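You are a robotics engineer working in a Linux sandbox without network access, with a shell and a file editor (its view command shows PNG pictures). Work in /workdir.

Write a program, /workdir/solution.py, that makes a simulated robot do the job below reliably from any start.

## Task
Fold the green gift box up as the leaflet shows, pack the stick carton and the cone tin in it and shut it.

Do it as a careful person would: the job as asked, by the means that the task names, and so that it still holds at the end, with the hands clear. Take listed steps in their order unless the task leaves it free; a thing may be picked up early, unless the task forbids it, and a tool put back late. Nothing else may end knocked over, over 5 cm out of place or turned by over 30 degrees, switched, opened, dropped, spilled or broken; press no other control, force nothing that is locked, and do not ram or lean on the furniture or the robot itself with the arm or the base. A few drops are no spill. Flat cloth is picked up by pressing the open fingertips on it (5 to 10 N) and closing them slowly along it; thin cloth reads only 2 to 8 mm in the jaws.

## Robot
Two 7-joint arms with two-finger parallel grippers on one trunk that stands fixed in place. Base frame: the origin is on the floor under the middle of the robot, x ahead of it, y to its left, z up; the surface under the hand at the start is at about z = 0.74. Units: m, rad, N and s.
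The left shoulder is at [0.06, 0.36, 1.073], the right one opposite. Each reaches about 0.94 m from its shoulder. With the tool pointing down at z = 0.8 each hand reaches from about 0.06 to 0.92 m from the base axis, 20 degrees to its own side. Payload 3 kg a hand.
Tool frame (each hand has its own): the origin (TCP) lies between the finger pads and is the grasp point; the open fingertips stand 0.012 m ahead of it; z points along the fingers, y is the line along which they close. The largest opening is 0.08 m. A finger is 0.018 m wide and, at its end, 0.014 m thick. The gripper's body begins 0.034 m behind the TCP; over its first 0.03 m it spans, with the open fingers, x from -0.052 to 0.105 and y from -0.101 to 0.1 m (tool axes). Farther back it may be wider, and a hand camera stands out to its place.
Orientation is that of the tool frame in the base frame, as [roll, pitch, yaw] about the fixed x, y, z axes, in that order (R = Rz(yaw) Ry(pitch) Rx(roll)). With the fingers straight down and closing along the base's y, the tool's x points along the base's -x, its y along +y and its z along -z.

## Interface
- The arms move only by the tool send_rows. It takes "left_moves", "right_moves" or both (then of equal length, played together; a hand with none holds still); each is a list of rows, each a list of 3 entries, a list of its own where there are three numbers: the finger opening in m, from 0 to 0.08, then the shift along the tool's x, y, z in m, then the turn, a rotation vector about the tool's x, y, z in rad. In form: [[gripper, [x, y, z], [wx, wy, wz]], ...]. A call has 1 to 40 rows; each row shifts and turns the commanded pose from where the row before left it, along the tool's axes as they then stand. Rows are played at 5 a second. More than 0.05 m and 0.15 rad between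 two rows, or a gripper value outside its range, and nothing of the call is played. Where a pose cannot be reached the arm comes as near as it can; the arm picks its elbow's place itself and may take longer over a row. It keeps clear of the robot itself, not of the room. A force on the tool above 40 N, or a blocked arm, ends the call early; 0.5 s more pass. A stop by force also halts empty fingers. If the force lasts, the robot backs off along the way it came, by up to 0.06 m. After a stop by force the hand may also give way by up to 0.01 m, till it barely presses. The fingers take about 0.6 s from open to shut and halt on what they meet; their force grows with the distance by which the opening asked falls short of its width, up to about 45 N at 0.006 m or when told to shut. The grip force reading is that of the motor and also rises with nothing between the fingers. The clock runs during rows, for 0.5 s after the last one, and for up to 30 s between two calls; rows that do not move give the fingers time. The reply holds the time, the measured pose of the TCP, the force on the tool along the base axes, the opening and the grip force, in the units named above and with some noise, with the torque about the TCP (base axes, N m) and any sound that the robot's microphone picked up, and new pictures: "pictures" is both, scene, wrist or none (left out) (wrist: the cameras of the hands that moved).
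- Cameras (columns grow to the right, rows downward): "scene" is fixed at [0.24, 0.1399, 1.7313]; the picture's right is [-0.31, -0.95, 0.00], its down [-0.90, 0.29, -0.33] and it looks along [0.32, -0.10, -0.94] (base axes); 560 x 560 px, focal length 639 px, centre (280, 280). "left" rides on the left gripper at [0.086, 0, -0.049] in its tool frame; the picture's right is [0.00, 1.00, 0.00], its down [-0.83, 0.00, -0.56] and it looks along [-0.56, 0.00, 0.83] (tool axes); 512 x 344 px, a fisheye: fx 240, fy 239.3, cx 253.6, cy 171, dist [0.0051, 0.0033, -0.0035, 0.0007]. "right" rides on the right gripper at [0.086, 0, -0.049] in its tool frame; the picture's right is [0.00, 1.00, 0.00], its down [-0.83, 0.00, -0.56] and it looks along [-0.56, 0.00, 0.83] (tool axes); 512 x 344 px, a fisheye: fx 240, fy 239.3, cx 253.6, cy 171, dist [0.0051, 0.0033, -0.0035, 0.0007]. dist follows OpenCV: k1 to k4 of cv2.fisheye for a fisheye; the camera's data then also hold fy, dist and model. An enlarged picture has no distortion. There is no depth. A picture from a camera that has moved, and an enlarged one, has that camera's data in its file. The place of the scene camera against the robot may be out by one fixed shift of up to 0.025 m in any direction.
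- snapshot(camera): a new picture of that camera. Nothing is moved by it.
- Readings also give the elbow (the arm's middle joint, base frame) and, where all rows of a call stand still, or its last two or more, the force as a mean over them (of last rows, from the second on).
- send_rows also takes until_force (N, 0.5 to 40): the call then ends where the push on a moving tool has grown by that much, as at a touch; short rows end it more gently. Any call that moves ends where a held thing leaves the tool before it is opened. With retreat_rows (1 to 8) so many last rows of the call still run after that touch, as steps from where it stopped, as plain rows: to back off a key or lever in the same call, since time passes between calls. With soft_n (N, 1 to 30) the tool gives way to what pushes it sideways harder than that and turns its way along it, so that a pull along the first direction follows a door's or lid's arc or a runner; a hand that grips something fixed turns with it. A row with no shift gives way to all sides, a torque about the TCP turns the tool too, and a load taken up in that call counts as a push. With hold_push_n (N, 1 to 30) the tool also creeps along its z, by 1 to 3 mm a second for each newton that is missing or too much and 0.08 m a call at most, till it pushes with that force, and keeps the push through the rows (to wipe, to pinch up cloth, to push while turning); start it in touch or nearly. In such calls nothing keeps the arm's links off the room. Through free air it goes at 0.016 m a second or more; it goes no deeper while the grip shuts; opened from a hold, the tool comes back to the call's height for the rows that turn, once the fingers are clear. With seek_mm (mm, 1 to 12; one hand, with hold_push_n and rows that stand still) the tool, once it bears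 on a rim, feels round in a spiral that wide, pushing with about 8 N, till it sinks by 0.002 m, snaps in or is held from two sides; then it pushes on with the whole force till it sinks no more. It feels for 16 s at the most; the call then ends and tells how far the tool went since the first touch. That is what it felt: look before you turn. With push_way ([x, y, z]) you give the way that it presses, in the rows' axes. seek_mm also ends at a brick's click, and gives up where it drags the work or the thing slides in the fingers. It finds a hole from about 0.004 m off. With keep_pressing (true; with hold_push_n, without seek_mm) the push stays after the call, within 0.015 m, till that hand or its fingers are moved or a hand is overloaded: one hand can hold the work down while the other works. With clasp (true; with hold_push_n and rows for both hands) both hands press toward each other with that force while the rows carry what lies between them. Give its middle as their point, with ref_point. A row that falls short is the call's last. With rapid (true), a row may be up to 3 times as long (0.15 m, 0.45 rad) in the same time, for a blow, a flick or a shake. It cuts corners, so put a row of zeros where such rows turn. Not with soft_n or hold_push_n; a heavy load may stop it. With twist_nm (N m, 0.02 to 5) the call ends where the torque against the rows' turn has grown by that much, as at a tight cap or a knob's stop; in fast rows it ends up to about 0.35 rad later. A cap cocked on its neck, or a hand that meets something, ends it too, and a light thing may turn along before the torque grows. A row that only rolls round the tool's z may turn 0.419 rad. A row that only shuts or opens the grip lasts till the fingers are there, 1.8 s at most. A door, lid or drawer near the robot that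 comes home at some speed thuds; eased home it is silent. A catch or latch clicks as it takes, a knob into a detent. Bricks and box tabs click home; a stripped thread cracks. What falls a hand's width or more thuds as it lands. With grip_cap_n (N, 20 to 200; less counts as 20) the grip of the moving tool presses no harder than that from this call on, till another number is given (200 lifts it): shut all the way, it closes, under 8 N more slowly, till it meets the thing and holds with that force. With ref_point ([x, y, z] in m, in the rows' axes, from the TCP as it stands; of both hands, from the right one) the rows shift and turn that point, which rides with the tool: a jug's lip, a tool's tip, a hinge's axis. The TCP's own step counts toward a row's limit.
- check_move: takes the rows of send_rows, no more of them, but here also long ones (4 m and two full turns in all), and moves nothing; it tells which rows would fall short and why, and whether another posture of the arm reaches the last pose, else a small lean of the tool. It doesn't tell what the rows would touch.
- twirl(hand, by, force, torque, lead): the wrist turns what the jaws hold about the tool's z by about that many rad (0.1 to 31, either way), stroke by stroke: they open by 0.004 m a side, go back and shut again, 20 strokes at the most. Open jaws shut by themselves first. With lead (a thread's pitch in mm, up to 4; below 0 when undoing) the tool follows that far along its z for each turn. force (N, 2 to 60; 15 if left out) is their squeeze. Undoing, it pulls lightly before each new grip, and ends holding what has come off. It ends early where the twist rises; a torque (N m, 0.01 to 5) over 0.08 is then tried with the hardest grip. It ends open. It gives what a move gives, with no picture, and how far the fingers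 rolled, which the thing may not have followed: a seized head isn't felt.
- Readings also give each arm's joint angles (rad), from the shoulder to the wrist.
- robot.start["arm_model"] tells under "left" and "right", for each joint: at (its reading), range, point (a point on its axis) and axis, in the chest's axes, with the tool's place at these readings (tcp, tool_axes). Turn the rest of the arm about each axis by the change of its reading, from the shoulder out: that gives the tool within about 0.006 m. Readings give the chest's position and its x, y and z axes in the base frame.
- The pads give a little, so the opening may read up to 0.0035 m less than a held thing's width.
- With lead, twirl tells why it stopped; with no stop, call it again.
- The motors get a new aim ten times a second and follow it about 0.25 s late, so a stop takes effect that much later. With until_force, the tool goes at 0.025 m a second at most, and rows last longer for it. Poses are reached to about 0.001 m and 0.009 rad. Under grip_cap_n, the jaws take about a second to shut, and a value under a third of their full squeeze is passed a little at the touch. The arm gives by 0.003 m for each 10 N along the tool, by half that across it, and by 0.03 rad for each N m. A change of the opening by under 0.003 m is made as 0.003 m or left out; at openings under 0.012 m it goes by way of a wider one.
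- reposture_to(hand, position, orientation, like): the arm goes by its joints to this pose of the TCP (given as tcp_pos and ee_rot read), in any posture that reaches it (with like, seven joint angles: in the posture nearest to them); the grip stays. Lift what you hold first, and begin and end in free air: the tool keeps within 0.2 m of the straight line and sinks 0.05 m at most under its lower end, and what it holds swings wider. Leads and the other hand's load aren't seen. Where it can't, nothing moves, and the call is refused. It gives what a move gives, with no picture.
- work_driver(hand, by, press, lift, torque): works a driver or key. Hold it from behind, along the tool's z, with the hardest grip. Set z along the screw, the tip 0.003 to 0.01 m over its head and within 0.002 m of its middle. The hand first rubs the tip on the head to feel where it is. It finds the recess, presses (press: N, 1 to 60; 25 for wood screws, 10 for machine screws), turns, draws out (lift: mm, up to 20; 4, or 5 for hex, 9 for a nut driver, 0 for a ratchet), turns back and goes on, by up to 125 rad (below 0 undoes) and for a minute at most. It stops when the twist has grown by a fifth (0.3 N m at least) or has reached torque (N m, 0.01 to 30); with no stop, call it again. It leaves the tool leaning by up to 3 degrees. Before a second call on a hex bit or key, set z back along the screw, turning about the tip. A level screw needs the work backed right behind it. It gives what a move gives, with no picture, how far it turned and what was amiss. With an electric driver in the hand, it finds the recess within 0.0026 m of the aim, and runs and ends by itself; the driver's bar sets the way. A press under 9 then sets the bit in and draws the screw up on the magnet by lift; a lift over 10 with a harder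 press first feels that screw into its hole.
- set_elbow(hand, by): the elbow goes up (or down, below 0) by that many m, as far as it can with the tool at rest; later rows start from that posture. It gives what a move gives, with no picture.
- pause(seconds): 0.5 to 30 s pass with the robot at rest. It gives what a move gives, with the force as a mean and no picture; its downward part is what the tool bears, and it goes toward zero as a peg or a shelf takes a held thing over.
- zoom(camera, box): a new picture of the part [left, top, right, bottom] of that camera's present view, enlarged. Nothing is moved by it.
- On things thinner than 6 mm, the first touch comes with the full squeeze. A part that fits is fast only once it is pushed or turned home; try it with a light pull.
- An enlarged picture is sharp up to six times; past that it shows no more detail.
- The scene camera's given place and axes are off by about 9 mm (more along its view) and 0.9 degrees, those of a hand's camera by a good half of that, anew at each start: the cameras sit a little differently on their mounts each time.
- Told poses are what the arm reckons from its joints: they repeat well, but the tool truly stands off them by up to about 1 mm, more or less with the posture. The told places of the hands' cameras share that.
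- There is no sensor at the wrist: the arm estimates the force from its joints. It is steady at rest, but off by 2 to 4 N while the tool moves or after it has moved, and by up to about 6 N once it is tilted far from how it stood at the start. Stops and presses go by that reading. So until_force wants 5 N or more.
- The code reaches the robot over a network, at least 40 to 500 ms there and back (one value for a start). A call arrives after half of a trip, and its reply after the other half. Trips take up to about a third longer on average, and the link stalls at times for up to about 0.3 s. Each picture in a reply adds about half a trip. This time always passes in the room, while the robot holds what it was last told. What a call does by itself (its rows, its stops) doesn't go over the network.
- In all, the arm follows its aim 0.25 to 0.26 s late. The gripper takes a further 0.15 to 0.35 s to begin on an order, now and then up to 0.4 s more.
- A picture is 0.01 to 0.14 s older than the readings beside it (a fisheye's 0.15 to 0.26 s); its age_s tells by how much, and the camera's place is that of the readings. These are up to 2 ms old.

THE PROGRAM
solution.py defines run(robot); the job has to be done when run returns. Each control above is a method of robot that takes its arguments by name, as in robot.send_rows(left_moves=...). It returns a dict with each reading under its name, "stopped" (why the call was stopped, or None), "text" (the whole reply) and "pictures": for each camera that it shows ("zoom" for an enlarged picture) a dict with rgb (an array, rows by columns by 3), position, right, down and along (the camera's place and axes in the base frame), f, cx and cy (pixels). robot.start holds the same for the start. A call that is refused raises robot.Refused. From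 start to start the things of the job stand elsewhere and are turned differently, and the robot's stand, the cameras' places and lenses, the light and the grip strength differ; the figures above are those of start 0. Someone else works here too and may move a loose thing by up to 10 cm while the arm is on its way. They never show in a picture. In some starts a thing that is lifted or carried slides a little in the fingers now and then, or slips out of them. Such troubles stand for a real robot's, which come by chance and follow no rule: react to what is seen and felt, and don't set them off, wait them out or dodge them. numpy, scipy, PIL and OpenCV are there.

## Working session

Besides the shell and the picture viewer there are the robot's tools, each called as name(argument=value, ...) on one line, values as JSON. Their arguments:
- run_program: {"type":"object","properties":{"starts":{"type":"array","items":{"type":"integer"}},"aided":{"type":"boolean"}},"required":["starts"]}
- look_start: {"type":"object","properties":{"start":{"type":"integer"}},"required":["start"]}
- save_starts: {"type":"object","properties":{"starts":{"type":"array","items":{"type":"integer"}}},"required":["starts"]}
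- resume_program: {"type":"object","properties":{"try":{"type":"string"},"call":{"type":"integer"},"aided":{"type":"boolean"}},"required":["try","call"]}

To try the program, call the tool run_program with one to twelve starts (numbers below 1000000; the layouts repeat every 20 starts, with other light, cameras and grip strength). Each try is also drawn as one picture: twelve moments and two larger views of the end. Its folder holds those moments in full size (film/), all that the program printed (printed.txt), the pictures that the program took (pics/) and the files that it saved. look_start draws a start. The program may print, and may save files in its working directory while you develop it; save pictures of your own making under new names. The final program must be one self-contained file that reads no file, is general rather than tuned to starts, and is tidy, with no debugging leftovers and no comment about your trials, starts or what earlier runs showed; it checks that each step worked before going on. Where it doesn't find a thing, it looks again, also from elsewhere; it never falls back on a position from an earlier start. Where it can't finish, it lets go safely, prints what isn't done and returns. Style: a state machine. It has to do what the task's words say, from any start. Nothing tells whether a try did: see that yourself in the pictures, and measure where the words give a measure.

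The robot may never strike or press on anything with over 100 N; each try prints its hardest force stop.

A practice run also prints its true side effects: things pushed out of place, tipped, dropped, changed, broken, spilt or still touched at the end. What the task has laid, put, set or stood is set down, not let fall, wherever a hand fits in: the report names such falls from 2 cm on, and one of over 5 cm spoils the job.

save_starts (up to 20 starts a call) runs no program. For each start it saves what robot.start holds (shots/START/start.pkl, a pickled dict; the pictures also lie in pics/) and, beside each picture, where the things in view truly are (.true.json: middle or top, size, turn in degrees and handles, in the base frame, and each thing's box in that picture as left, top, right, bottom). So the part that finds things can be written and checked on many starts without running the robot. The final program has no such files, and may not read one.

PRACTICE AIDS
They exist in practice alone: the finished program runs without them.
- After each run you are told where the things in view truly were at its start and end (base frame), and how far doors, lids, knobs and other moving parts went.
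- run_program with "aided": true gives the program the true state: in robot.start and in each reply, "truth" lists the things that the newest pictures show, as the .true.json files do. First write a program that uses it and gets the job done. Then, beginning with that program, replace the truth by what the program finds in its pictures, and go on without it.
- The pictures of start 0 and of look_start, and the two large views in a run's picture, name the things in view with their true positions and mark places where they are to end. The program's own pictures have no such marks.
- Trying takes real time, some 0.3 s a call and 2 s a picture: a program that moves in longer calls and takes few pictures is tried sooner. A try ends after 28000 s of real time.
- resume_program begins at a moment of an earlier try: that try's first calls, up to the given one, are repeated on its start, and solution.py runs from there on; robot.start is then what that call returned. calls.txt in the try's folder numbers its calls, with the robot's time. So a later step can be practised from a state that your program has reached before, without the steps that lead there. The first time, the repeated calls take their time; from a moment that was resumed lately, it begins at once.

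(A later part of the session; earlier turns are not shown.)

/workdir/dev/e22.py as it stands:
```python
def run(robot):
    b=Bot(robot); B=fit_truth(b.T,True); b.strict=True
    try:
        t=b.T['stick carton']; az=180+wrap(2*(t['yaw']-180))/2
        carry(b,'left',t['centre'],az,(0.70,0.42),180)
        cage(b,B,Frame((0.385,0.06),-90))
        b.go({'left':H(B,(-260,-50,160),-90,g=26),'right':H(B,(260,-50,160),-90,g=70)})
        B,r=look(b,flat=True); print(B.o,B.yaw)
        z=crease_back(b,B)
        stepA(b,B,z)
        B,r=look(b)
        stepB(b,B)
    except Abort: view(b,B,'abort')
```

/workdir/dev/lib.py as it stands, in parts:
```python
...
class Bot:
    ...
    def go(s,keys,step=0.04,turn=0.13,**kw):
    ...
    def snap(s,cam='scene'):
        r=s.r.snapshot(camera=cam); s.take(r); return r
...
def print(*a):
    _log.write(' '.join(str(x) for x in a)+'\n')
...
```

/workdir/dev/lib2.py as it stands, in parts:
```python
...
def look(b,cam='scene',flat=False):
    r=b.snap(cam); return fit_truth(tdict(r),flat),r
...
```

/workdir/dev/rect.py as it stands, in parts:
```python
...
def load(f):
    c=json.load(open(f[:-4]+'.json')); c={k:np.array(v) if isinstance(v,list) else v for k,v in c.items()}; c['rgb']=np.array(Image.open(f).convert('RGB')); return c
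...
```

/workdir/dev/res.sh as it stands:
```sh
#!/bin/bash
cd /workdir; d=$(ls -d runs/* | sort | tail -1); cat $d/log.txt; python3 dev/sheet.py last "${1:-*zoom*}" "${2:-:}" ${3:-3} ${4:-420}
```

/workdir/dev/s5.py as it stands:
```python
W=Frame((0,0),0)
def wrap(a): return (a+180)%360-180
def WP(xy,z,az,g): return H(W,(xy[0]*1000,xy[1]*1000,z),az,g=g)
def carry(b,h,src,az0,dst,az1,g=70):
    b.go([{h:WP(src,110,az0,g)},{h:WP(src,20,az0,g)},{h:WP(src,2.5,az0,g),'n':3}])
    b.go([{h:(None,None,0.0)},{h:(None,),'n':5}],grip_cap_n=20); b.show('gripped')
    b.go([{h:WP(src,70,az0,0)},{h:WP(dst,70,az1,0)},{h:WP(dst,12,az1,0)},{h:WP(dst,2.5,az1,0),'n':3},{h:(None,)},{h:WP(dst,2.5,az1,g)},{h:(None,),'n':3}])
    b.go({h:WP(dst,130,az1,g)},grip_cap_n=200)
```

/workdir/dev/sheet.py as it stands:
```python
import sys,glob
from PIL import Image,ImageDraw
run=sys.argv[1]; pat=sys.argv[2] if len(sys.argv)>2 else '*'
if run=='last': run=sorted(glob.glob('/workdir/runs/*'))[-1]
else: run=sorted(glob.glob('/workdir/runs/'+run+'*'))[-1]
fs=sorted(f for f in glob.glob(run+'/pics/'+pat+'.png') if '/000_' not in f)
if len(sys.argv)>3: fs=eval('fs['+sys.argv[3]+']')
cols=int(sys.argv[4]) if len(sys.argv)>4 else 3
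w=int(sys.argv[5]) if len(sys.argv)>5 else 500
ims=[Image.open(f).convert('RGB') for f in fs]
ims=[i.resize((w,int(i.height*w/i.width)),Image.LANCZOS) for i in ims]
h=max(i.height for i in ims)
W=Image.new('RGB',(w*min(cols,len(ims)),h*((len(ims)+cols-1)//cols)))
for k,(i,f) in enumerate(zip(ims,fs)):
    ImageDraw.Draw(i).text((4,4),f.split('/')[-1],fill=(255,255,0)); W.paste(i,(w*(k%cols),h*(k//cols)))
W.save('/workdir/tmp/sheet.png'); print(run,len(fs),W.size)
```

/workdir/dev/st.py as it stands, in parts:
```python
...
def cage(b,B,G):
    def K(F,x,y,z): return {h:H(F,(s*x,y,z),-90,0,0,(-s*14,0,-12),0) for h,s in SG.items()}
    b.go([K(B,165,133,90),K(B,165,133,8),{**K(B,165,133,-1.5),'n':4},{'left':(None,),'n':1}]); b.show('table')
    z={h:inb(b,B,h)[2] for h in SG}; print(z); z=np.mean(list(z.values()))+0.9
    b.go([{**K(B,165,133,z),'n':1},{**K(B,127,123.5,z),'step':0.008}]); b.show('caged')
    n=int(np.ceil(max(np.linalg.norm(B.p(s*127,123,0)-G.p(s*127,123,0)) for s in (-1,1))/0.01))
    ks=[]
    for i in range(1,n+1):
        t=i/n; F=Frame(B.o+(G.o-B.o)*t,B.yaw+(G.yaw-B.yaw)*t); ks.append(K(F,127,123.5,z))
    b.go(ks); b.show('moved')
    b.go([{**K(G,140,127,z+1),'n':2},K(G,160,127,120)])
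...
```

View /workdir/runs/046_start3/film.png

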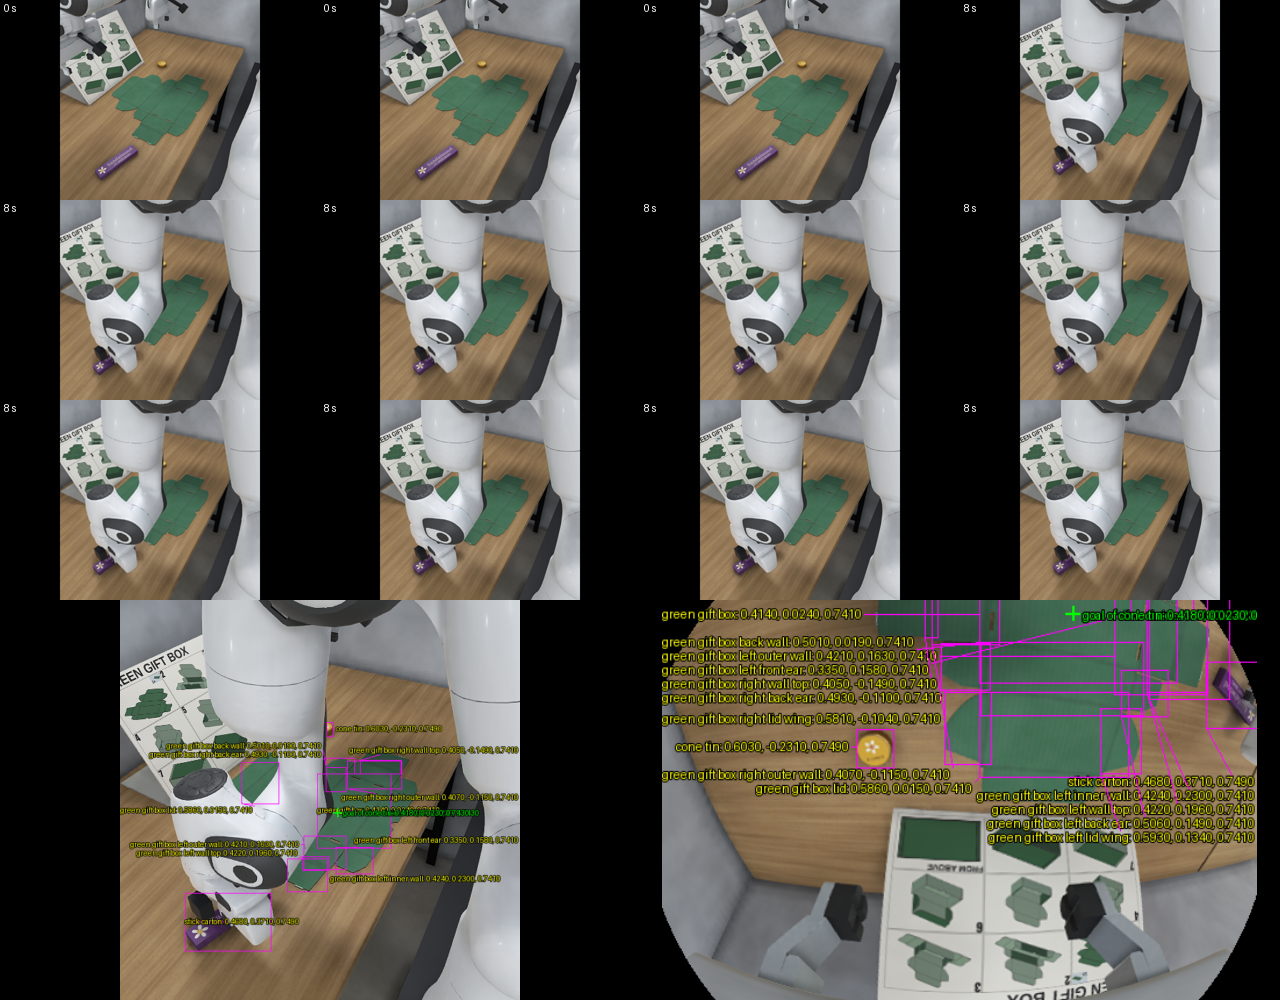

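```bash
cd /workdir/dev; python3 - <<'E'
s=open('s5.py').read()
s=s.replace('''def carry(b,h,src,az0,dst,az1,g=70):
    b.go([{h:WP(src,110,az0,g)},{h:WP(src,20,az0,g)},''','''def carry(b,h,name,dst,az1,g=80):
    def where():
        t=b.T[name]; return t['centre'],(180+wrap(2*(t['yaw']-180))/2 if 'carton' in name else 180)
    src,az0=where(); b.go([{h:WP(src,70,az0,g)}]); b.snap(h); src,az0=where()
    b.go([{h:WP(src,40,az0,g)},{h:WP(src,20,az0,g)},''')
open('s5.py','w').write(s)
s=open('e22.py').read()
s=s.replace("""        t=b.T['stick carton']; az=180+wrap(2*(t['yaw']-180))/2
        carry(b,'left',t['centre'],az,(0.70,0.42),180)""","        carry(b,'left','stick carton',(0.70,0.42),180); B,r=look(b,flat=True)")
open('e22.py','w').write(s)
E
./mk.sh st.py s2.py s3.py s4.py s5.py e22.py
```

```text
(no output)
```

run_program(starts=[3], aided=true)

```text
start 3: the program ran to its end; ended at 76 s after 34 calls; force stops 1, the hardest at 40 N; side effects: gift mailer is still touched; picture: runs/047_start3/film.png
truly, at the start (base frame, m): green gift box middle [0.414, 0.024, 0.741], turned -93.0 degrees; stick carton middle [0.451, 0.382, 0.749], turned -108.0 degrees; green gift box inside top [0.418, 0.023, 0.743], turned -93.0 degrees; cone tin middle [0.603, -0.231, 0.749], turned 101.0 degrees; green gift box right lid wing middle [0.581, -0.104, 0.741], turned to 0.0 degrees (shut 90.0, open 0.0); green gift box right back ear middle [0.493, -0.11, 0.741], turned to 0.0 degrees (shut 90.0, open 0.0); green gift box right outer wall middle [0.407, -0.115, 0.741], turned to 0.0 degrees (shut 90.0, open 0.0); green gift box right wall top middle [0.405, -0.149, 0.741], turned to 0.0 degrees (shut 90.0, open 0.0); green gift box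 lid middle [0.586, 0.015, 0.741], turned to -0.0 degrees (shut 90.0, open 0.0); green gift box back wall middle [0.501, 0.019, 0.741], turned to -0.0 degrees (shut 90.0, open 0.0); green gift box right inner wall middle [0.404, -0.182, 0.741], turned to 0.0 degrees (shut 90.0, open 0.0); green gift box tuck flap middle [0.668, 0.011, 0.741], turned to -0.0 degrees (shut 90.0, open 0.0); green gift box left lid wing middle [0.593, 0.134, 0.741], turned to 0.0 degrees (shut 90.0, open 0.0); green gift box left back ear middle [0.506, 0.149, 0.741], turned to 0.0 degrees (shut 90.0, open 0.0); leaflet middle [0.818, -0.014, 0.873], turned -94.0 degrees; green gift box left inner wall middle [0.424, 0.23, 0.741], turned to 0.0 degrees (shut 90.0, open 0.0)
truly, at the end (base frame, m): green gift box middle [0.386, 0.055, 0.741], turned -91.0 degrees; stick carton middle [0.699, 0.421, 0.749], turned 179.0 degrees; green gift box inside top [0.39, 0.055, 0.743], turned -91.0 degrees; green gift box front wall middle [0.3, 0.056, 0.748], turned to 13.0 degrees (shut 90.0, open 0.0); green gift box back wall middle [0.472, 0.054, 0.749], turned to 14.5 degrees (shut 90.0, open 0.0); green gift box right outer wall middle [0.384, -0.084, 0.742], turned to 0.6 degrees (shut 90.0, open 0.0); green gift box left outer wall middle [0.387, 0.194, 0.742], turned to 0.5 degrees (shut 90.0, open 0.0); green gift box right back ear middle [0.469, -0.076, 0.749], turned to 0.1 degrees (shut 90.0, open 0.0); green gift box left back ear middle [0.472, 0.184, 0.749], turned to 0.1 degrees (shut 90.0, open 0.0); green gift box left front ear middle [0.302, 0.186, 0.748], turned to 0.0 degrees (shut 90.0, open 0.0); green gift box right front ear middle [0.299, -0.074, 0.748], turned to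 0.0 degrees (shut 90.0, open 0.0); green gift box lid middle [0.554, 0.053, 0.77], turned to -0.4 degrees (shut 90.0, open 0.0); green gift box right wall top middle [0.384, -0.118, 0.742], turned to -0.0 degrees (shut 90.0, open 0.0); green gift box left wall top middle [0.387, 0.228, 0.742], turned to 0.0 degrees (shut 90.0, open 0.0); green gift box right lid wing middle [0.554, -0.066, 0.77], turned to 0.1 degrees (shut 90.0, open 0.0); green gift box left lid wing middle [0.556, 0.173, 0.77], turned to 0.0 degrees (shut 90.0, open 0.0)
truly, parts that move: green gift box right lid wing turns from 90 (shut) to 0 (open) degrees: 0 at the start, 0 to 0.1 on the way, 0.1 at the end; green gift box right back ear turns from 90 (shut) to 0 (open) degrees: 0 at the start, 0 to 0.1 on the way, 0.1 at the end; green gift box right outer wall turns from 90 (shut) to 0 (open) degrees: 0 at the start, 0 to 2.7 on the way, 0.6 at the end; green gift box right wall top turns from 90 (shut) to 0 (open) degrees: 0 at the start, 0 to 0 on the way, -0 at the end; green gift box lid turns from 90 (shut) to 0 (open) degrees: -0 at the start, -0.4 to 0.2 on the way, -0.4 at the end; green gift box back wall turns from 90 (shut) to 0 (open) degrees: -0 at the start, -0 to 50 on the way, 14.5 at the end; green gift box right inner wall turns from 90 (shut) to 0 (open) degrees: 0 at the start, 0 to 0 on the way, -0 at the end; green gift box tuck flap turns from 90 (shut) to 0 (open) degrees: -0 at the start, -0 to -0 on the way, -0 at the end
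```

```bash
cd /workdir/dev; ./res.sh '*zoom' : 4 350; tail -1 ../runs/$(ls ../runs|tail -1)/calls.txt
```

```text
[gripped] t=9.3 l: e=[-0.3  0.6  0.1] a=0.3 F=[-1.2  1.1  1.1] w=35.1 r: e=[0. 0. 0.] a=0.0 F=[-0.5  2.  -0.6] w=80.0 ey=-0.32
[table] t=21.6 l: e=[0.2 0.4 1.7] a=0.3 F=[ 0.9 -0.6  2.8] w=0.0 r: e=[0.3 0.1 1.9] a=0.2 F=[-0.5 -1.2  5.9] w=0.0 ey=-0.27
{'left': np.float64(0.20003921923106294), 'right': np.float64(0.4000561073795872)}
[caged] t=23.6 l: e=[0.1 0.1 0.5] a=0.4 F=[-1.1  0.9  0. ] w=0.0 r: e=[-0.1 -0.1 -0.4] a=0.2 F=[ 1.3 -0.1 -1. ] w=0.0 ey=-0.26
[moved] t=25.7 l: e=[0.4 0.5 0.2] a=0.2 F=[-0.2 -0.2 -2.8] w=0.0 r: e=[-0.2 -0.6 -0.5] a=0.3 F=[0.3 0.1 0.9] w=0.0 ey=-0.24
[0.3863 0.0553 0.74  ] -90.50665383585604
[pin] t=41.3 l: e=[-0.4 -0.2  0.6] a=0.2 F=[ 0.4 -0.3  0.1] w=26.1 r: e=[ 4.3  2.4 10.9] a=0.6 F=[ 2.7  1.2 20.7] w=69.4 ey=-0.22
edge z 0.0 e [-0.0696 -3.7178  0.7   ] [-7.1  1.3  2.5]
[base 37] t=51.1 l: e=[-2.9  0.   1.9] a=0.2 F=[-11.5   2.6   5.4] w=26.1 r: e=[ 5.3  2.4 10.8] a=0.8 F=[ 6.4  1.1 19.2] w=69.4 ey=-0.22
      bw=35 fw=11 low=3 row=2 | box [ 0.2 11.7] dyaw 0.1 z 0.774 tilt 35
[base 52] t=53.5 l: e=[-2.4 -0.1  2.8] a=0.3 F=[-7.5  1.8  5.5] w=26.1 r: e=[ 5.7  2.3 10.9] a=0.8 F=[ 7.2  1.1 19.2] w=69.4 ey=-0.22
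      bw=50 fw=11 low=3 row=2 | box [ 0.1 21.7] dyaw 0.1 z 0.785 tilt 50
[let go] t=55.7 l: e=[-0.7 -0.4  0.4] a=0.4 F=[ 0.8 -0.8 -0.1] w=26.1 r: e=[ 4.8  2.3 10.7] a=0.7 F=[ 4.2  1.  18.2] w=69.4 ey=-0.22
      bw=16 low=3 row=3 | box [0.1 2.5] dyaw -0.0 z 0.757 tilt 16
[unpinned] t=58.1 l: e=[0.4 0.2 0.5] a=0.4 F=[ 0.1  0.3 -0.3] w=26.1 r: e=[-0.5  0.2  0.6] a=0.1 F=[-0.4  0.1 -0.3] w=69.4 ey=-0.23
      bw=16 | box [0.3 1.5] dyaw 0.1 z 0.757 tilt 16
[pin] t=63.4 l: e=[0.1 0.1 0.6] a=0.4 F=[ 0.9  1.6 -0.8] w=26.1 r: e=[ 4.3  2.  10.8] a=0.7 F=[ 2.9 -2.5 23. ] w=69.4 ey=-0.22
[pinned] t=63.4 l: e=[0.1 0.1 0.6] a=0.4 F=[ 0.9  1.6 -0.8] w=26.1 r: e=[ 4.3  2.  10.8] a=0.7 F=[ 2.9 -2.5 23. ] w=69.4 ey=-0.22
      bw=14 | box [0. 0.] dyaw 0.0 z 0.741 tilt 0
edge z 0.0 e [-0.0426 -3.5057  0.4   ] [-10.5   1.5   3.1]
[first] t=71.9 l: e=[-4.4  0.3  1.4] a=0.3 F=[-13.7   0.3   2. ] w=26.1 r: e=[ 5.2  2.1 10.7] a=0.8 F=[ 4.7 -0.3 20.6] w=69.4 ey=-0.22
      bw=14 fw=34 | box [-0.2  1. ] dyaw 0.0 z 0.741 tilt 0
NOTE stopped in row 5 (right hand): the force on the tool passed its limit at 40 N (the readings are from after the stop); the commanded pose is now the measured one
[ABORT] t=75.0 l: e=[0. 0. 0.] a=0.0 F=[ 0.1  1.9 -0.4] w=26.1 r: e=[0. 0. 0.] a=0.0 F=[-1.2 -1.   3.8] w=69.4 ey=-0.22
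[abort] t=75.0 l: e=[0. 0. 0.] a=0.0 F=[ 0.1  1.9 -0.4] w=26.1 r: e=[0. 0. 0.] a=0.0 F=[-1.2 -1.   3.8] w=69.4 ey=-0.22
      bw=14 fw=13 | box [ 0.5 -0.5] dyaw -0.0 z 0.741 tilt 0
/workdir/runs/047_start3 6 (1400, 700)
34 75.3 s zoom
```

```bash
cd /workdir/runs/047_start3; tail -6 calls.txt | cut -c1-300; tail -6 joints.txt; ls pics | tail -3; ls film; grep -n "" ../040_start3/calls.txt | sed -n 26,32p; head -5 ../040_start3/log.txt; head -3 ../040_start3/joints.txt
```

```text
29 65.6 s send_rows
30 68.0 s send_rows
31 71.9 s send_rows
32 72.3 s zoom
33 75.0 s send_rows
34 75.3 s zoom
59.9 l [0.24 0.06 0.84] el [0.1  0.29 1.39] [ 0.4 -0.   0.6  2.9 -0.6  0.2  1.6] r [0.41 0.05 0.81] el [ 0.26 -0.23  1.3 ] [ 0.4  0.6  0.4  2.   0.1  0.9 -2.5]
63.4 l [0.24 0.06 0.84] el [0.1  0.29 1.39] [ 0.4 -0.   0.6  2.9 -0.6  0.2  1.6] r [0.4  0.05 0.76] el [ 0.28 -0.22  1.26] [ 0.5  0.7  0.3  2.   0.1  0.8 -2.5]
65.6 l [0.25 0.06 0.75] el [0.22 0.25 1.33] [ 0.4  0.4  0.3  2.7 -1.   0.2  1.8] r [0.4  0.05 0.76] el [ 0.28 -0.22  1.26] [ 0.5  0.7  0.3  2.   0.1  0.8 -2.5]
68.0 l [0.26 0.06 0.75] el [0.23 0.25 1.33] [ 0.4  0.4  0.3  2.7 -1.   0.2  1.7] r [0.4  0.05 0.76] el [ 0.28 -0.22  1.26] [ 0.5  0.7  0.3  2.   0.1  0.8 -2.5]
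71.9 l [0.27 0.06 0.79] el [0.16 0.24 1.36] [ 0.9  0.2 -0.1  2.7 -1.3  0.1  2.1] r [0.41 0.05 0.76] el [ 0.28 -0.22  1.27] [ 0.5  0.7  0.3  2.   0.1  0.8 -2.5]
75.0 l [0.24 0.06 0.77] el [0.08 0.18 1.34] [ 1.8  0.4 -0.8  2.8 -1.  -0.1  2.1] r [0.41 0.06 0.76] el [ 0.28 -0.22  1.26] [ 0.5  0.7  0.3  2.   0.1  0.8 -2.5]
042_zoom.png
044_zoom.json
044_zoom.png
00_0s.png
01_5s.png
02_17s.png
03_24s.png
04_31s.png
05_31s.png
06_44s.png
07_51s.png
08_58s.png
09_63s.png
10_72s.png
11_76s.png
26:26 51.4 s snapshot
27:27 52.0 s zoom
28:28 54.0 s send_rows
29:29 55.7 s send_rows
30:30 56.0 s snapshot
31:31 59.5 s send_rows
32:32 65.7 s send_rows
[pin] t=59.5 l: e=[-0.2  0.   0. ] a=0.0 F=[2.4 1.4 0.1] w=26.1 r: e=[3.5 1.8 7.8] a=0.6 F=[ 0.1  1.5 16.7] w=69.8
[143] t=65.7 l: e=[-2.8 -0.3  2.2] a=0.3 F=[-8.5  0.6  3.6] w=26.1 r: e=[3.9 1.9 7.7] a=0.7 F=[ 1.5  1.6 15.8] w=69.8
      bw=12 fw=140 lfe=-9 rfe=-9 | box [-0.2 -1.6] dyaw -0.3 z 0.741 tilt 0
[151] t=67.9 l: e=[-3.4 -0.5  3.7] a=0.3 F=[-9.5  1.9 11.7] w=26.1 r: e=[4.  1.9 7.7] a=0.7 F=[ 1.8  1.6 15.6] w=69.8
      bw=12 fw=146 lfe=-25 rfe=-25 | box [-0.2 -1.6] dyaw -0.3 z 0.741 tilt 0head: cannot open '../040_start3/joints.txt' for reading: No such file or directory
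```

View /workdir/runs/047_start3/film.png

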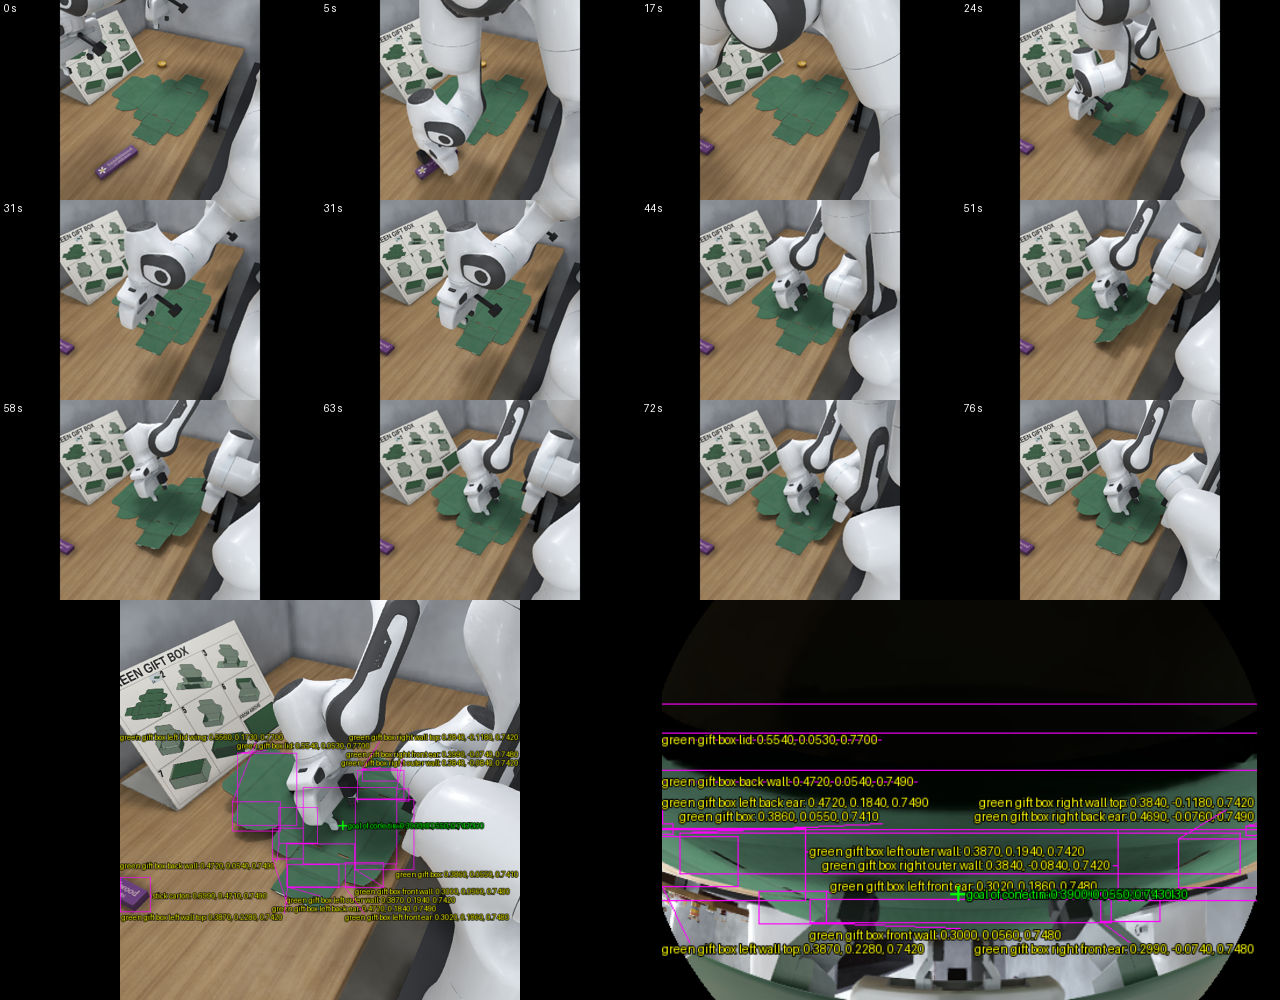

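```bash
cd /workdir/dev; python3 - <<'E'
import pickle,numpy as np
s=pickle.load(open('../shots/3/start.pkl','rb'))
m=s['arm_model']['left']
print(type(m), m if not isinstance(m,dict) else {k:(v if k!='joints' else '') for k,v in m.items()})
for j in (m['joints'] if isinstance(m,dict) and 'joints' in m else []): print(j)
E
sed -i 's/Frame((0.385,0.06),-90)/Frame((0.385,-0.02),-90)/' e22.py; ./mk.sh st.py s2.py s3.py s4.py s5.py e22.py
```

```text
<class 'dict'> {'at': [0.05899, -0.01641, 0.04416, 2.13925, 0.0007, 1.01892, 0.1021], 'range': [[-2.86234, 2.86234], [-1.72788, 1.72788], [-2.86234, 2.86234], [0.10472, 3.03687], [-2.86234, 2.86234], [-0.57596, 3.12414], [-3.64774, 2.07694]], 'point': [[0.06, 0.36, 0.0], [0.06, 0.36, 0.0], [0.0548, 0.3603, 0.316], [0.1369, 0.3518, 0.3173], [0.5051, 0.3138, 0.1862], [0.5051, 0.3138, 0.1862], [0.5926, 0.3048, 0.0792]], 'axis': [[0.0, 0.0, -1.0], [0.0589, 0.9983, 0.0], [0.0165, -0.001, -0.9999], [0.1028, 0.9947, 0.0007], [-0.847, 0.0872, 0.5244], [0.1024, 0.9947, 0.0001], [0.0001, -0.0001, 1.0]], 'slides': [False, False, False, False, False, False, False], 'tcp': [0.5926, 0.3049, -0.0208], 'tool_axes': [[-1.0, 0.0005, 0.0001], [0.0005, 1.0, 0.0001], [-0.0001, 0.0001, -1.0]]}
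```

run_program(starts=[3], aided=true)

```text
start 3: the program ran to its end; ended at 22 s after 9 calls; force stops 1, the hardest at 40 N; side effects: none; picture: runs/048_start3/film.png
truly, at the start (base frame, m): green gift box middle [0.414, 0.024, 0.741], turned -93.0 degrees; stick carton middle [0.451, 0.382, 0.749], turned -108.0 degrees; green gift box inside top [0.418, 0.023, 0.743], turned -93.0 degrees; cone tin middle [0.603, -0.231, 0.749], turned 101.0 degrees; green gift box right lid wing middle [0.581, -0.104, 0.741], turned to 0.0 degrees (shut 90.0, open 0.0); green gift box right back ear middle [0.493, -0.11, 0.741], turned to 0.0 degrees (shut 90.0, open 0.0); green gift box right outer wall middle [0.407, -0.115, 0.741], turned to 0.0 degrees (shut 90.0, open 0.0); green gift box right wall top middle [0.405, -0.149, 0.741], turned to 0.0 degrees (shut 90.0, open 0.0); green gift box lid middle [0.586, 0.015, 0.741], turned to -0.0 degrees (shut 90.0, open 0.0); green gift box back wall middle [0.501, 0.019, 0.741], turned to -0.0 degrees (shut 90.0, open 0.0); green gift box right inner wall middle [0.404, -0.182, 0.741], turned to 0.0 degrees (shut 90.0, open 0.0); green gift box tuck flap middle [0.668, 0.011, 0.741], turned to -0.0 degrees (shut 90.0, open 0.0); green gift box left lid wing middle [0.593, 0.134, 0.741], turned to 0.0 degrees (shut 90.0, open 0.0); green gift box left back ear middle [0.506, 0.149, 0.741], turned to 0.0 degrees (shut 90.0, open 0.0); leaflet middle [0.818, -0.014, 0.873], turned -94.0 degrees; green gift box left inner wall middle [0.424, 0.23, 0.741], turned to 0.0 degrees (shut 90.0, open 0.0)
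truly, at the end (base frame, m): green gift box middle [0.414, 0.024, 0.741], turned -93.0 degrees; stick carton middle [0.699, 0.421, 0.749], turned 180.0 degrees; green gift box inside top [0.418, 0.023, 0.743], turned -93.0 degrees; cone tin middle [0.603, -0.231, 0.749], turned 101.0 degrees; green gift box right back ear middle [0.493, -0.11, 0.741], turned to 0.0 degrees (shut 90.0, open 0.0); green gift box left back ear middle [0.506, 0.149, 0.741], turned to 0.0 degrees (shut 90.0, open 0.0); green gift box left lid wing middle [0.593, 0.134, 0.741], turned to 0.0 degrees (shut 90.0, open 0.0); green gift box right lid wing middle [0.581, -0.104, 0.741], turned to 0.0 degrees (shut 90.0, open 0.0); green gift box right wall top middle [0.405, -0.149, 0.741], turned to 0.0 degrees (shut 90.0, open 0.0); green gift box left wall top middle [0.422, 0.196, 0.741], turned to 0.0 degrees (shut 90.0, open 0.0); green gift box right inner wall middle [0.404, -0.182, 0.741], turned to 0.0 degrees (shut 90.0, open 0.0); green gift box left inner wall middle [0.424, 0.23, 0.741], turned to 0.0 degrees (shut 90.0, open 0.0); green gift box right outer wall middle [0.407, -0.115, 0.741], turned to 0.0 degrees (shut 90.0, open 0.0); green gift box left outer wall middle [0.421, 0.163, 0.741], turned to -0.0 degrees (shut 90.0, open 0.0); green gift box lid middle [0.586, 0.015, 0.741], turned to -0.0 degrees (shut 90.0, open 0.0); green gift box back wall middle [0.501, 0.019, 0.741], turned to -0.0 degrees (shut 90.0, open 0.0)
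truly, parts that move: green gift box right lid wing turns from 90 (shut) to 0 (open) degrees: 0 at the start, 0 to 0 on the way, 0 at the end; green gift box right back ear turns from 90 (shut) to 0 (open) degrees: 0 at the start, 0 to 0 on the way, 0 at the end; green gift box right outer wall turns from 90 (shut) to 0 (open) degrees: 0 at the start, 0 to 0 on the way, 0 at the end; green gift box right wall top turns from 90 (shut) to 0 (open) degrees: 0 at the start, 0 to 0 on the way, 0 at the end; green gift box lid turns from 90 (shut) to 0 (open) degrees: -0 at the start, -0 to -0 on the way, -0 at the end; green gift box back wall turns from 90 (shut) to 0 (open) degrees: -0 at the start, -0 to -0 on the way, -0 at the end; green gift box right inner wall turns from 90 (shut) to 0 (open) degrees: 0 at the start, 0 to 0 on the way, 0 at the end; green gift box tuck flap turns from 90 (shut) to 0 (open) degrees: -0 at the start, -0 to -0 on the way, -0 at the end
```

```bash
cd /workdir/dev; ./res.sh '*zoom' : 4 350 | cut -c1-170 | tail -32; d=../runs/$(ls ../runs|tail -1); tail -1 $d/calls.txt; tail -28 $d/joints.txt
```

```text
[gripped] t=9.3 l: e=[-0.3  0.6  0.1] a=0.3 F=[-1.2  1.1  1.1] w=35.1 r: e=[0. 0. 0.] a=0.0 F=[-0.5  2.  -0.6] w=80.0 ey=-0.32
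NOTE stopped in row 15 (left hand): the force on the tool passed its limit at 40 N (the readings are from after the stop); the commanded pose is now the measured one
[ABORT] t=21.1 l: e=[0. 0. 0.] a=0.0 F=[1.1 1.5 0.8] w=10.1 r: e=[0. 0. 0.] a=0.0 F=[-0.4 -0.2 -0.5] w=0.0 ey=-0.27
[abort] t=21.1 l: e=[0. 0. 0.] a=0.0 F=[1.1 1.5 0.8] w=10.1 r: e=[0. 0. 0.] a=0.0 F=[-0.4 -0.2 -0.5] w=0.0 ey=-0.27
       | box [ 0.  -0.1] dyaw 0.2 z 0.741 tilt 0
/workdir/runs/048_start3 1 (350, 350)
9 21.5 s zoom
2.8 l [0.45 0.38 0.82] el [0.18 0.36 1.38] [-0.   0.1 -0.   2.7  0.   0.3  1.2] r [ 0.54 -0.12  1.04] el [ 0.13 -0.32  1.39] [0.4 0.  0.1 2.2 0.  1.  0.5]
5.2 l [0.45 0.38 0.75] el [0.25 0.37 1.34] [-0.   0.4 -0.   2.7  0.   0.1  1.2] r [ 0.54 -0.12  1.04] el [ 0.13 -0.32  1.39] [ 0.4  0.   0.1  2.2 -0.   1.   0.5]
9.3 l [0.45 0.38 0.75] el [0.25 0.37 1.34] [-0.   0.4 -0.   2.7  0.   0.1  1.2] r [ 0.54 -0.12  1.04] el [ 0.13 -0.32  1.39] [0.4 0.  0.1 2.2 0.  1.  0.5]
15.1 l [0.7  0.42 0.75] el [0.34 0.41 1.24] [-0.2  0.8  0.1  1.8 -0.2  0.6  0. ] r [ 0.54 -0.12  1.04] el [ 0.13 -0.32  1.39] [0.4 0.  0.1 2.2 0.  1.  0.5]
16.8 l [0.7  0.42 0.88] el [0.28 0.4  1.31] [-0.3  0.5  0.2  1.9 -0.1  0.8 -0. ] r [ 0.54 -0.12  1.04] el [ 0.13 -0.32  1.39] [0.4 0.  0.1 2.2 0.  1.  0.5]
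21.1 l [0.56 0.2  0.75] el [0.3  0.32 1.3 ] [ 0.1  0.6  0.2  2.3 -0.3  0.3  0.5] r [ 0.54 -0.16  0.75] el [ 0.28 -0.27  1.3 ] [ 0.4  0.5  0.   2.3 -0.   0.3  0.5]
```

```bash
cd /workdir/dev; sed -i "s/b.go(\[K(B,165,133,90),K(B,165,133,8),{\*\*K(B,165,133,-1.5),'n':4},{'left':(None,),'n':1}\])/b.go([K(B,165,133,90),K(B,165,133,10),{**K(B,165,133,2.5),'n':2},{**K(B,165,133,-1.5),'n':4},{'left':(None,),'n':1}])/" st.py; grep -c "133,2.5" st.py; ./mk.sh st.py s2.py s3.py s4.py s5.py e22.py
```

```text
1
```

run_program(starts=[3], aided=true)

```text
start 3: the program ran to its end; ended at 137 s after 52 calls; force stops 1, the hardest at 42 N; side effects: gift mailer lid is still touched; gift mailer left inner is still touched; picture: runs/049_start3/film.png
truly, at the start (base frame, m): green gift box middle [0.414, 0.024, 0.741], turned -93.0 degrees; stick carton middle [0.451, 0.382, 0.749], turned -108.0 degrees; green gift box inside top [0.418, 0.023, 0.743], turned -93.0 degrees; cone tin middle [0.603, -0.231, 0.749], turned 101.0 degrees; green gift box right lid wing middle [0.581, -0.104, 0.741], turned to 0.0 degrees (shut 90.0, open 0.0); green gift box right back ear middle [0.493, -0.11, 0.741], turned to 0.0 degrees (shut 90.0, open 0.0); green gift box right outer wall middle [0.407, -0.115, 0.741], turned to 0.0 degrees (shut 90.0, open 0.0); green gift box right wall top middle [0.405, -0.149, 0.741], turned to 0.0 degrees (shut 90.0, open 0.0); green gift box lid middle [0.586, 0.015, 0.741], turned to -0.0 degrees (shut 90.0, open 0.0); green gift box back wall middle [0.501, 0.019, 0.741], turned to -0.0 degrees (shut 90.0, open 0.0); green gift box right inner wall middle [0.404, -0.182, 0.741], turned to 0.0 degrees (shut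 90.0, open 0.0); green gift box tuck flap middle [0.668, 0.011, 0.741], turned to -0.0 degrees (shut 90.0, open 0.0); green gift box left lid wing middle [0.593, 0.134, 0.741], turned to 0.0 degrees (shut 90.0, open 0.0); green gift box left back ear middle [0.506, 0.149, 0.741], turned to 0.0 degrees (shut 90.0, open 0.0); leaflet middle [0.818, -0.014, 0.873], turned -94.0 degrees; green gift box left inner wall middle [0.424, 0.23, 0.741], turned to 0.0 degrees (shut 90.0, open 0.0)
truly, at the end (base frame, m): green gift box middle [0.381, -0.013, 0.741], turned -91.0 degrees; stick carton middle [0.699, 0.421, 0.749], turned 179.0 degrees; green gift box inside top [0.385, -0.013, 0.743], turned -91.0 degrees; green gift box left inner wall middle [0.384, 0.193, 0.741], turned to 0.7 degrees (shut 90.0, open 0.0); green gift box lid middle [0.425, -0.013, 0.779], turned to 140.8 degrees (shut 90.0, open 0.0); green gift box left wall top middle [0.383, 0.16, 0.742], turned to -0.7 degrees (shut 90.0, open 0.0); green gift box back wall middle [0.459, -0.014, 0.764], turned to 46.6 degrees (shut 90.0, open 0.0); green gift box left outer wall middle [0.383, 0.126, 0.742], turned to 0.1 degrees (shut 90.0, open 0.0); green gift box left lid wing middle [0.425, 0.106, 0.784], turned to -13.5 degrees (shut 90.0, open 0.0); green gift box tuck flap middle [0.344, -0.012, 0.769], turned to -0.8 degrees (shut 90.0, open 0.0); green gift box left back ear middle [0.459, 0.116, 0.763], turned to 0.1 degrees (shut 90.0, open 0.0); green gift box left front ear middle [0.311, 0.118, 0.767], turned to -9.6 degrees (shut 90.0, open 0.0); green gift box front wall middle [0.313, -0.012, 0.769], turned to 66.4 degrees (shut 90.0, open 0.0); green gift box right lid wing middle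 [0.422, -0.132, 0.784], turned to -13.6 degrees (shut 90.0, open 0.0); green gift box right back ear middle [0.456, -0.143, 0.763], turned to 0.1 degrees (shut 90.0, open 0.0); green gift box right outer wall middle [0.379, -0.152, 0.742], turned to 0.3 degrees (shut 90.0, open 0.0)
truly, parts that move: green gift box right lid wing turns from 90 (shut) to 0 (open) degrees: 0 at the start, -14 to 0.1 on the way, -13.6 at the end; green gift box right back ear turns from 90 (shut) to 0 (open) degrees: 0 at the start, 0 to 0.1 on the way, 0.1 at the end; green gift box right outer wall turns from 90 (shut) to 0 (open) degrees: 0 at the start, 0 to 2.9 on the way, 0.3 at the end; green gift box right wall top turns from 90 (shut) to 0 (open) degrees: 0 at the start, 0 to 0 on the way, 0 at the end; green gift box lid turns from 90 (shut) to 0 (open) degrees: -0 at the start, -0.8 to 140.8 on the way, 140.8 at the end; green gift box back wall turns from 90 (shut) to 0 (open) degrees: -0 at the start, -0 to 68.6 on the way, 46.6 at the end; green gift box right inner wall turns from 90 (shut) to 0 (open) degrees: 0 at the start, 0 to 0 on the way, 0 at the end; green gift box tuck flap turns from 90 (shut) to 0 (open) degrees: -0 at the start, -0.8 to 1.8 on the way, -0.8 at the end
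```

```bash
cd /workdir/dev; ./res.sh '*zoom' : 4 350 | cut -c1-170 | tail -28; d=../runs/$(ls ../runs|tail -1); tail -1 $d/calls.txt; tail -24 $d/joints.txt | cut -c1-150
```

```text
      bw=51 fw=10 low=3 row=2 | box [ 0.3 21.8] dyaw 0.1 z 0.785 tilt 51
[let go] t=54.2 l: e=[-0.1  0.8  0.4] a=0.2 F=[ 1.7 -0.6 -1.1] w=26.1 r: e=[ 5.4  1.8 10.6] a=0.9 F=[ 5.7  1.5 20.5] w=69.4 ey=-0.24
      bw=16 low=3 row=3 | box [0.  2.2] dyaw -0.2 z 0.757 tilt 16
[unpinned] t=56.6 l: e=[0.9 0.2 0.3] a=0.1 F=[ 1.1 -0.5 -0.8] w=26.1 r: e=[-0.7 -0.3  0. ] a=0.2 F=[-0.8 -0.7  0.3] w=69.4 ey=-0.25
      bw=16 | box [0.1 1.2] dyaw -0.2 z 0.758 tilt 16
[pin] t=61.9 l: e=[0.6 0.2 0.4] a=0.1 F=[0.  0.2 0.5] w=26.1 r: e=[ 5.   2.1 10.8] a=0.7 F=[ 4.9  0.4 22.8] w=69.4 ey=-0.24
[pinned] t=61.9 l: e=[0.6 0.2 0.4] a=0.1 F=[0.  0.2 0.5] w=26.1 r: e=[ 5.   2.1 10.8] a=0.7 F=[ 4.9  0.4 22.8] w=69.4 ey=-0.24
      bw=14 | box [0. 0.] dyaw 0.0 z 0.741 tilt 0
edge z 0.0 e [-0.6045 -3.4053  0.3   ] [-12.9  -0.3   2.6]
[first] t=70.4 l: e=[-3.8  0.7  1.6] a=0.3 F=[-14.9   2.1   3.8] w=26.1 r: e=[ 5.3  2.1 10.8] a=0.8 F=[ 5.9  0.7 22.2] w=69.4 ey=-0.23
      bw=14 fw=38 | box [-0.   0.4] dyaw -0.2 z 0.741 tilt 0
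[pin] t=77.9 l: e=[1.1 0.7 0.8] a=0.4 F=[ 3.3  0.4 -3.5] w=26.1 r: e=[2.6 1.6 8.1] a=0.5 F=[ 0.7  1.2 16.5] w=69.4 ey=-0.24
[143] t=84.2 l: e=[-1.4  0.3  2.4] a=0.2 F=[-5.2  0.8  6.5] w=26.1 r: e=[3.2 1.6 7.9] a=0.7 F=[ 3.   2.1 15. ] w=69.4 ey=-0.24
      bw=12 fw=139 lfe=-9 rfe=-9 | box [-0.   0.4] dyaw -0.2 z 0.741 tilt 0
[151] t=86.4 l: e=[-1.7  0.   4.1] a=0.2 F=[-6.6  1.2  9.9] w=26.1 r: e=[3.4 1.5 7.9] a=0.7 F=[ 3.1  1.5 15.3] w=69.4 ey=-0.24
      bw=12 fw=145 lfe=-23 rfe=-23 | box [0.2 0.8] dyaw -0.2 z 0.741 tilt 0
[held] t=86.4 l: e=[-1.7  0.   4.1] a=0.2 F=[-6.6  1.2  9.9] w=26.1 r: e=[3.4 1.5 7.9] a=0.7 F=[ 3.1  1.5 15.3] w=69.4 ey=-0.24
      bw=12 fw=146 lfe=-27 rfe=-27 | box [0.4 0.8] dyaw -0.1 z 0.741 tilt 0
[A rest] t=118.0 l: e=[0.6 0.4 0.1] a=0.1 F=[ 1.5 -1.3 -1.4] w=26.1 r: e=[-1.6 -0.4  0.9] a=0.2 F=[-0.7  0.4 -1.4] w=69.4 ey=-0.27
      bw=15 fw=87 lfe=-13 rfe=-13 | box [0.4 2.2] dyaw 0.1 z 0.756 tilt 15
[pin] t=127.6 l: e=[ 4.  -0.6  9.8] a=0.2 F=[ 9.6 -3.6 32.6] w=72.2 r: e=[-1.5 -0.9  1.4] a=0.2 F=[-0.2  0.2  0.8] w=69.4 ey=-0.22
[B (110, 48, 40)] t=133.3 l: e=[ 3.2 -0.4  9.6] a=0.4 F=[ 7.8 -3.2 33.8] w=72.2 r: e=[ 1.7 -0.6  7.9] a=0.4 F=[ 0.9 -4.  18.8] w=69.4 ey=-0.24
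      bw=27 fw=87 lfe=-13 llw=-6 lid=139 rlw=-6 | box [-0.4 -4.2] dyaw -0.5 z 0.741 tilt 0
NOTE stopped in row 6 (right hand): the force on the tool passed its limit at 42 N (the readings are from after the stop); the commanded pose is now the measured one
[ABORT] t=135.9 l: e=[0. 0. 0.] a=0.0 F=[1.7 1.6 2.9] w=72.2 r: e=[0. 0. 0.] a=0.0 F=[ 0.  -1.6  7.6] w=69.4 ey=-0.24
[abort] t=135.9 l: e=[0. 0. 0.] a=0.0 F=[1.7 1.6 2.9] w=72.2 r: e=[0. 0. 0.] a=0.0 F=[ 0.  -1.6  7.6] w=69.4 ey=-0.24
      bw=47 fw=66 lfe=-10 llw=-14 lid=141 rlw=-14 | box [-0.4 -4.2] dyaw -0.5 z 0.741 tilt 0
/workdir/runs/049_start3 7 (1400, 700)
52 136.2 s zoom
39.8 l [ 0.25 -0.01  0.78] el [0.2  0.24 1.34] [ 0.5  0.4  0.4  2.6 -0.6  0.3  1.5] r [ 0.46 -0.01  0.76] el [ 0.29 -0.24  1.27] [ 0.4  0.7  0.2  2.  
42.3 l [ 0.25 -0.01  0.75] el [0.21 0.22 1.32] [ 0.6  0.5  0.3  2.6 -0.7  0.2  1.6] r [ 0.46 -0.01  0.76] el [ 0.29 -0.24  1.27] [ 0.4  0.7  0.2  2.  
44.8 l [ 0.26 -0.01  0.75] el [0.22 0.22 1.32] [ 0.6  0.5  0.3  2.6 -0.7  0.2  1.6] r [ 0.46 -0.01  0.76] el [ 0.29 -0.24  1.27] [ 0.4  0.7  0.2  2.  
49.6 l [ 0.3  -0.01  0.86] el [0.13 0.27 1.38] [ 0.6  0.1  0.4  2.6 -0.8  0.4  1.7] r [ 0.46 -0.01  0.76] el [ 0.29 -0.24  1.27] [ 0.4  0.7  0.2  2.  
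52.0 l [ 0.33 -0.01  0.89] el [0.12 0.29 1.38] [ 0.6  0.   0.4  2.6 -0.8  0.4  1.7] r [ 0.46 -0.01  0.76] el [ 0.29 -0.24  1.27] [ 0.4  0.7  0.2  2.  
54.2 l [ 0.24 -0.01  0.84] el [0.13 0.27 1.38] [ 0.6  0.1  0.5  2.7 -0.7  0.3  1.7] r [ 0.46 -0.01  0.76] el [ 0.29 -0.24  1.27] [ 0.4  0.7  0.2  2.  
56.6 l [ 0.24 -0.01  0.84] el [0.13 0.27 1.38] [ 0.6  0.1  0.5  2.7 -0.7  0.3  1.7] r [ 0.46 -0.01  0.81] el [ 0.26 -0.25  1.3 ] [ 0.4  0.5  0.2  2.  
58.4 l [ 0.24 -0.01  0.84] el [0.13 0.27 1.38] [ 0.6  0.1  0.5  2.7 -0.7  0.3  1.7] r [ 0.4  -0.01  0.81] el [ 0.24 -0.25  1.32] [ 0.4  0.5  0.3  2.2 
61.9 l [ 0.24 -0.01  0.84] el [0.13 0.27 1.38] [ 0.6  0.1  0.5  2.7 -0.7  0.3  1.7] r [ 0.4  -0.01  0.76] el [ 0.27 -0.24  1.29] [ 0.4  0.6  0.3  2.1 
64.1 l [ 0.25 -0.01  0.75] el [0.22 0.22 1.32] [ 0.6  0.5  0.4  2.6 -0.8  0.2  1.7] r [ 0.4  -0.01  0.76] el [ 0.27 -0.24  1.29] [ 0.4  0.6  0.3  2.1 
66.5 l [ 0.26 -0.01  0.75] el [0.22 0.22 1.32] [ 0.6  0.5  0.4  2.5 -0.8  0.2  1.6] r [ 0.4  -0.01  0.76] el [ 0.27 -0.24  1.29] [ 0.4  0.6  0.3  2.1 
70.4 l [ 0.27 -0.01  0.79] el [0.17 0.22 1.35] [ 0.8  0.3  0.2  2.6 -1.   0.3  2. ] r [ 0.4  -0.01  0.76] el [ 0.27 -0.24  1.29] [ 0.5  0.6  0.2  2.1 
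73.0 l [ 0.24 -0.01  0.78] el [0.12 0.19 1.34] [ 1.4  0.3 -0.3  2.6 -1.   0.1  2.1] r [ 0.4  -0.01  0.76] el [ 0.27 -0.24  1.29] [ 0.5  0.6  0.2  2.1 
74.7 l [ 0.24 -0.01  0.78] el [0.12 0.19 1.34] [ 1.4  0.3 -0.3  2.6 -1.   0.1  2.1] r [ 0.4  -0.01  0.77] el [ 0.26 -0.24  1.3 ] [ 0.4  0.6  0.3  2.2 
77.9 l [ 0.24 -0.01  0.78] el [0.12 0.19 1.34] [ 1.4  0.3 -0.3  2.6 -1.   0.1  2.1] r [ 0.42 -0.01  0.76] el [ 0.28 -0.24  1.28] [ 0.4  0.6  0.2  2.1 
84.2 l [ 0.35 -0.01  0.78] el [0.02 0.11 1.28] [ 2.   0.7 -1.   2.6 -0.6 -0.1  1.9] r [ 0.42 -0.01  0.76] el [ 0.28 -0.24  1.28] [ 0.4  0.6  0.2  2.1 
86.4 l [ 0.35 -0.01  0.78] el [0.02 0.1  1.27] [ 2.   0.8 -0.9  2.6 -0.4 -0.1  1.7] r [ 0.42 -0.01  0.76] el [ 0.28 -0.24  1.28] [ 0.4  0.6  0.2  2.1 
116.0 l [ 0.27 -0.01  0.88] el [0.1  0.29 1.39] [ 2.   0.  -0.9  2.7 -0.4  0.4  1.4] r [ 0.42 -0.01  0.76] el [ 0.28 -0.24  1.28] [ 0.4  0.6  0.2  2.1
118.0 l [ 0.27 -0.01  0.88] el [0.1  0.29 1.39] [ 2.   0.  -0.9  2.7 -0.4  0.4  1.4] r [ 0.42 -0.01  0.87] el [ 0.22 -0.27  1.34] [ 0.4  0.4  0.3  2.1
123.7 l [0.37 0.18 0.88] el [0.16 0.54 1.33] [ 1.7 -0.6 -1.5  2.8 -1.   0.5 -0.5] r [0.68 0.   0.8 ] el [ 0.32 -0.22  1.21] [ 0.5  0.9  0.1  1.5 -0.1 
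127.6 l [0.39 0.18 0.76] el [0.28 0.49 1.27] [ 2.4 -0.7 -2.3  2.6 -1.5  0.3 -0.1] r [ 0.68 -0.    0.8 ] el [ 0.32 -0.22  1.21] [ 0.5  0.9  0.1  1.5 -0
130.8 l [0.39 0.18 0.76] el [0.28 0.49 1.27] [ 2.4 -0.7 -2.3  2.6 -1.5  0.3 -0.1] r [0.5  0.   0.94] el [ 0.29 -0.26  1.28] [ 0.3  0.6  0.3  1.5  0.3 
133.3 l [0.39 0.18 0.76] el [0.28 0.49 1.27] [ 2.4 -0.7 -2.3  2.6 -1.5  0.3 -0.1] r [0.44 0.   0.8 ] el [ 0.3  -0.24  1.26] [ 0.4  0.7  0.3  1.8  0.2 
135.9 l [0.39 0.18 0.76] el [0.28 0.49 1.27] [ 2.4 -0.7 -2.3  2.6 -1.5  0.3 -0.1] r [0.43 0.   0.8 ] el [ 0.28 -0.24  1.28] [ 0.4  0.6  0.3  1.9  0.2 
```

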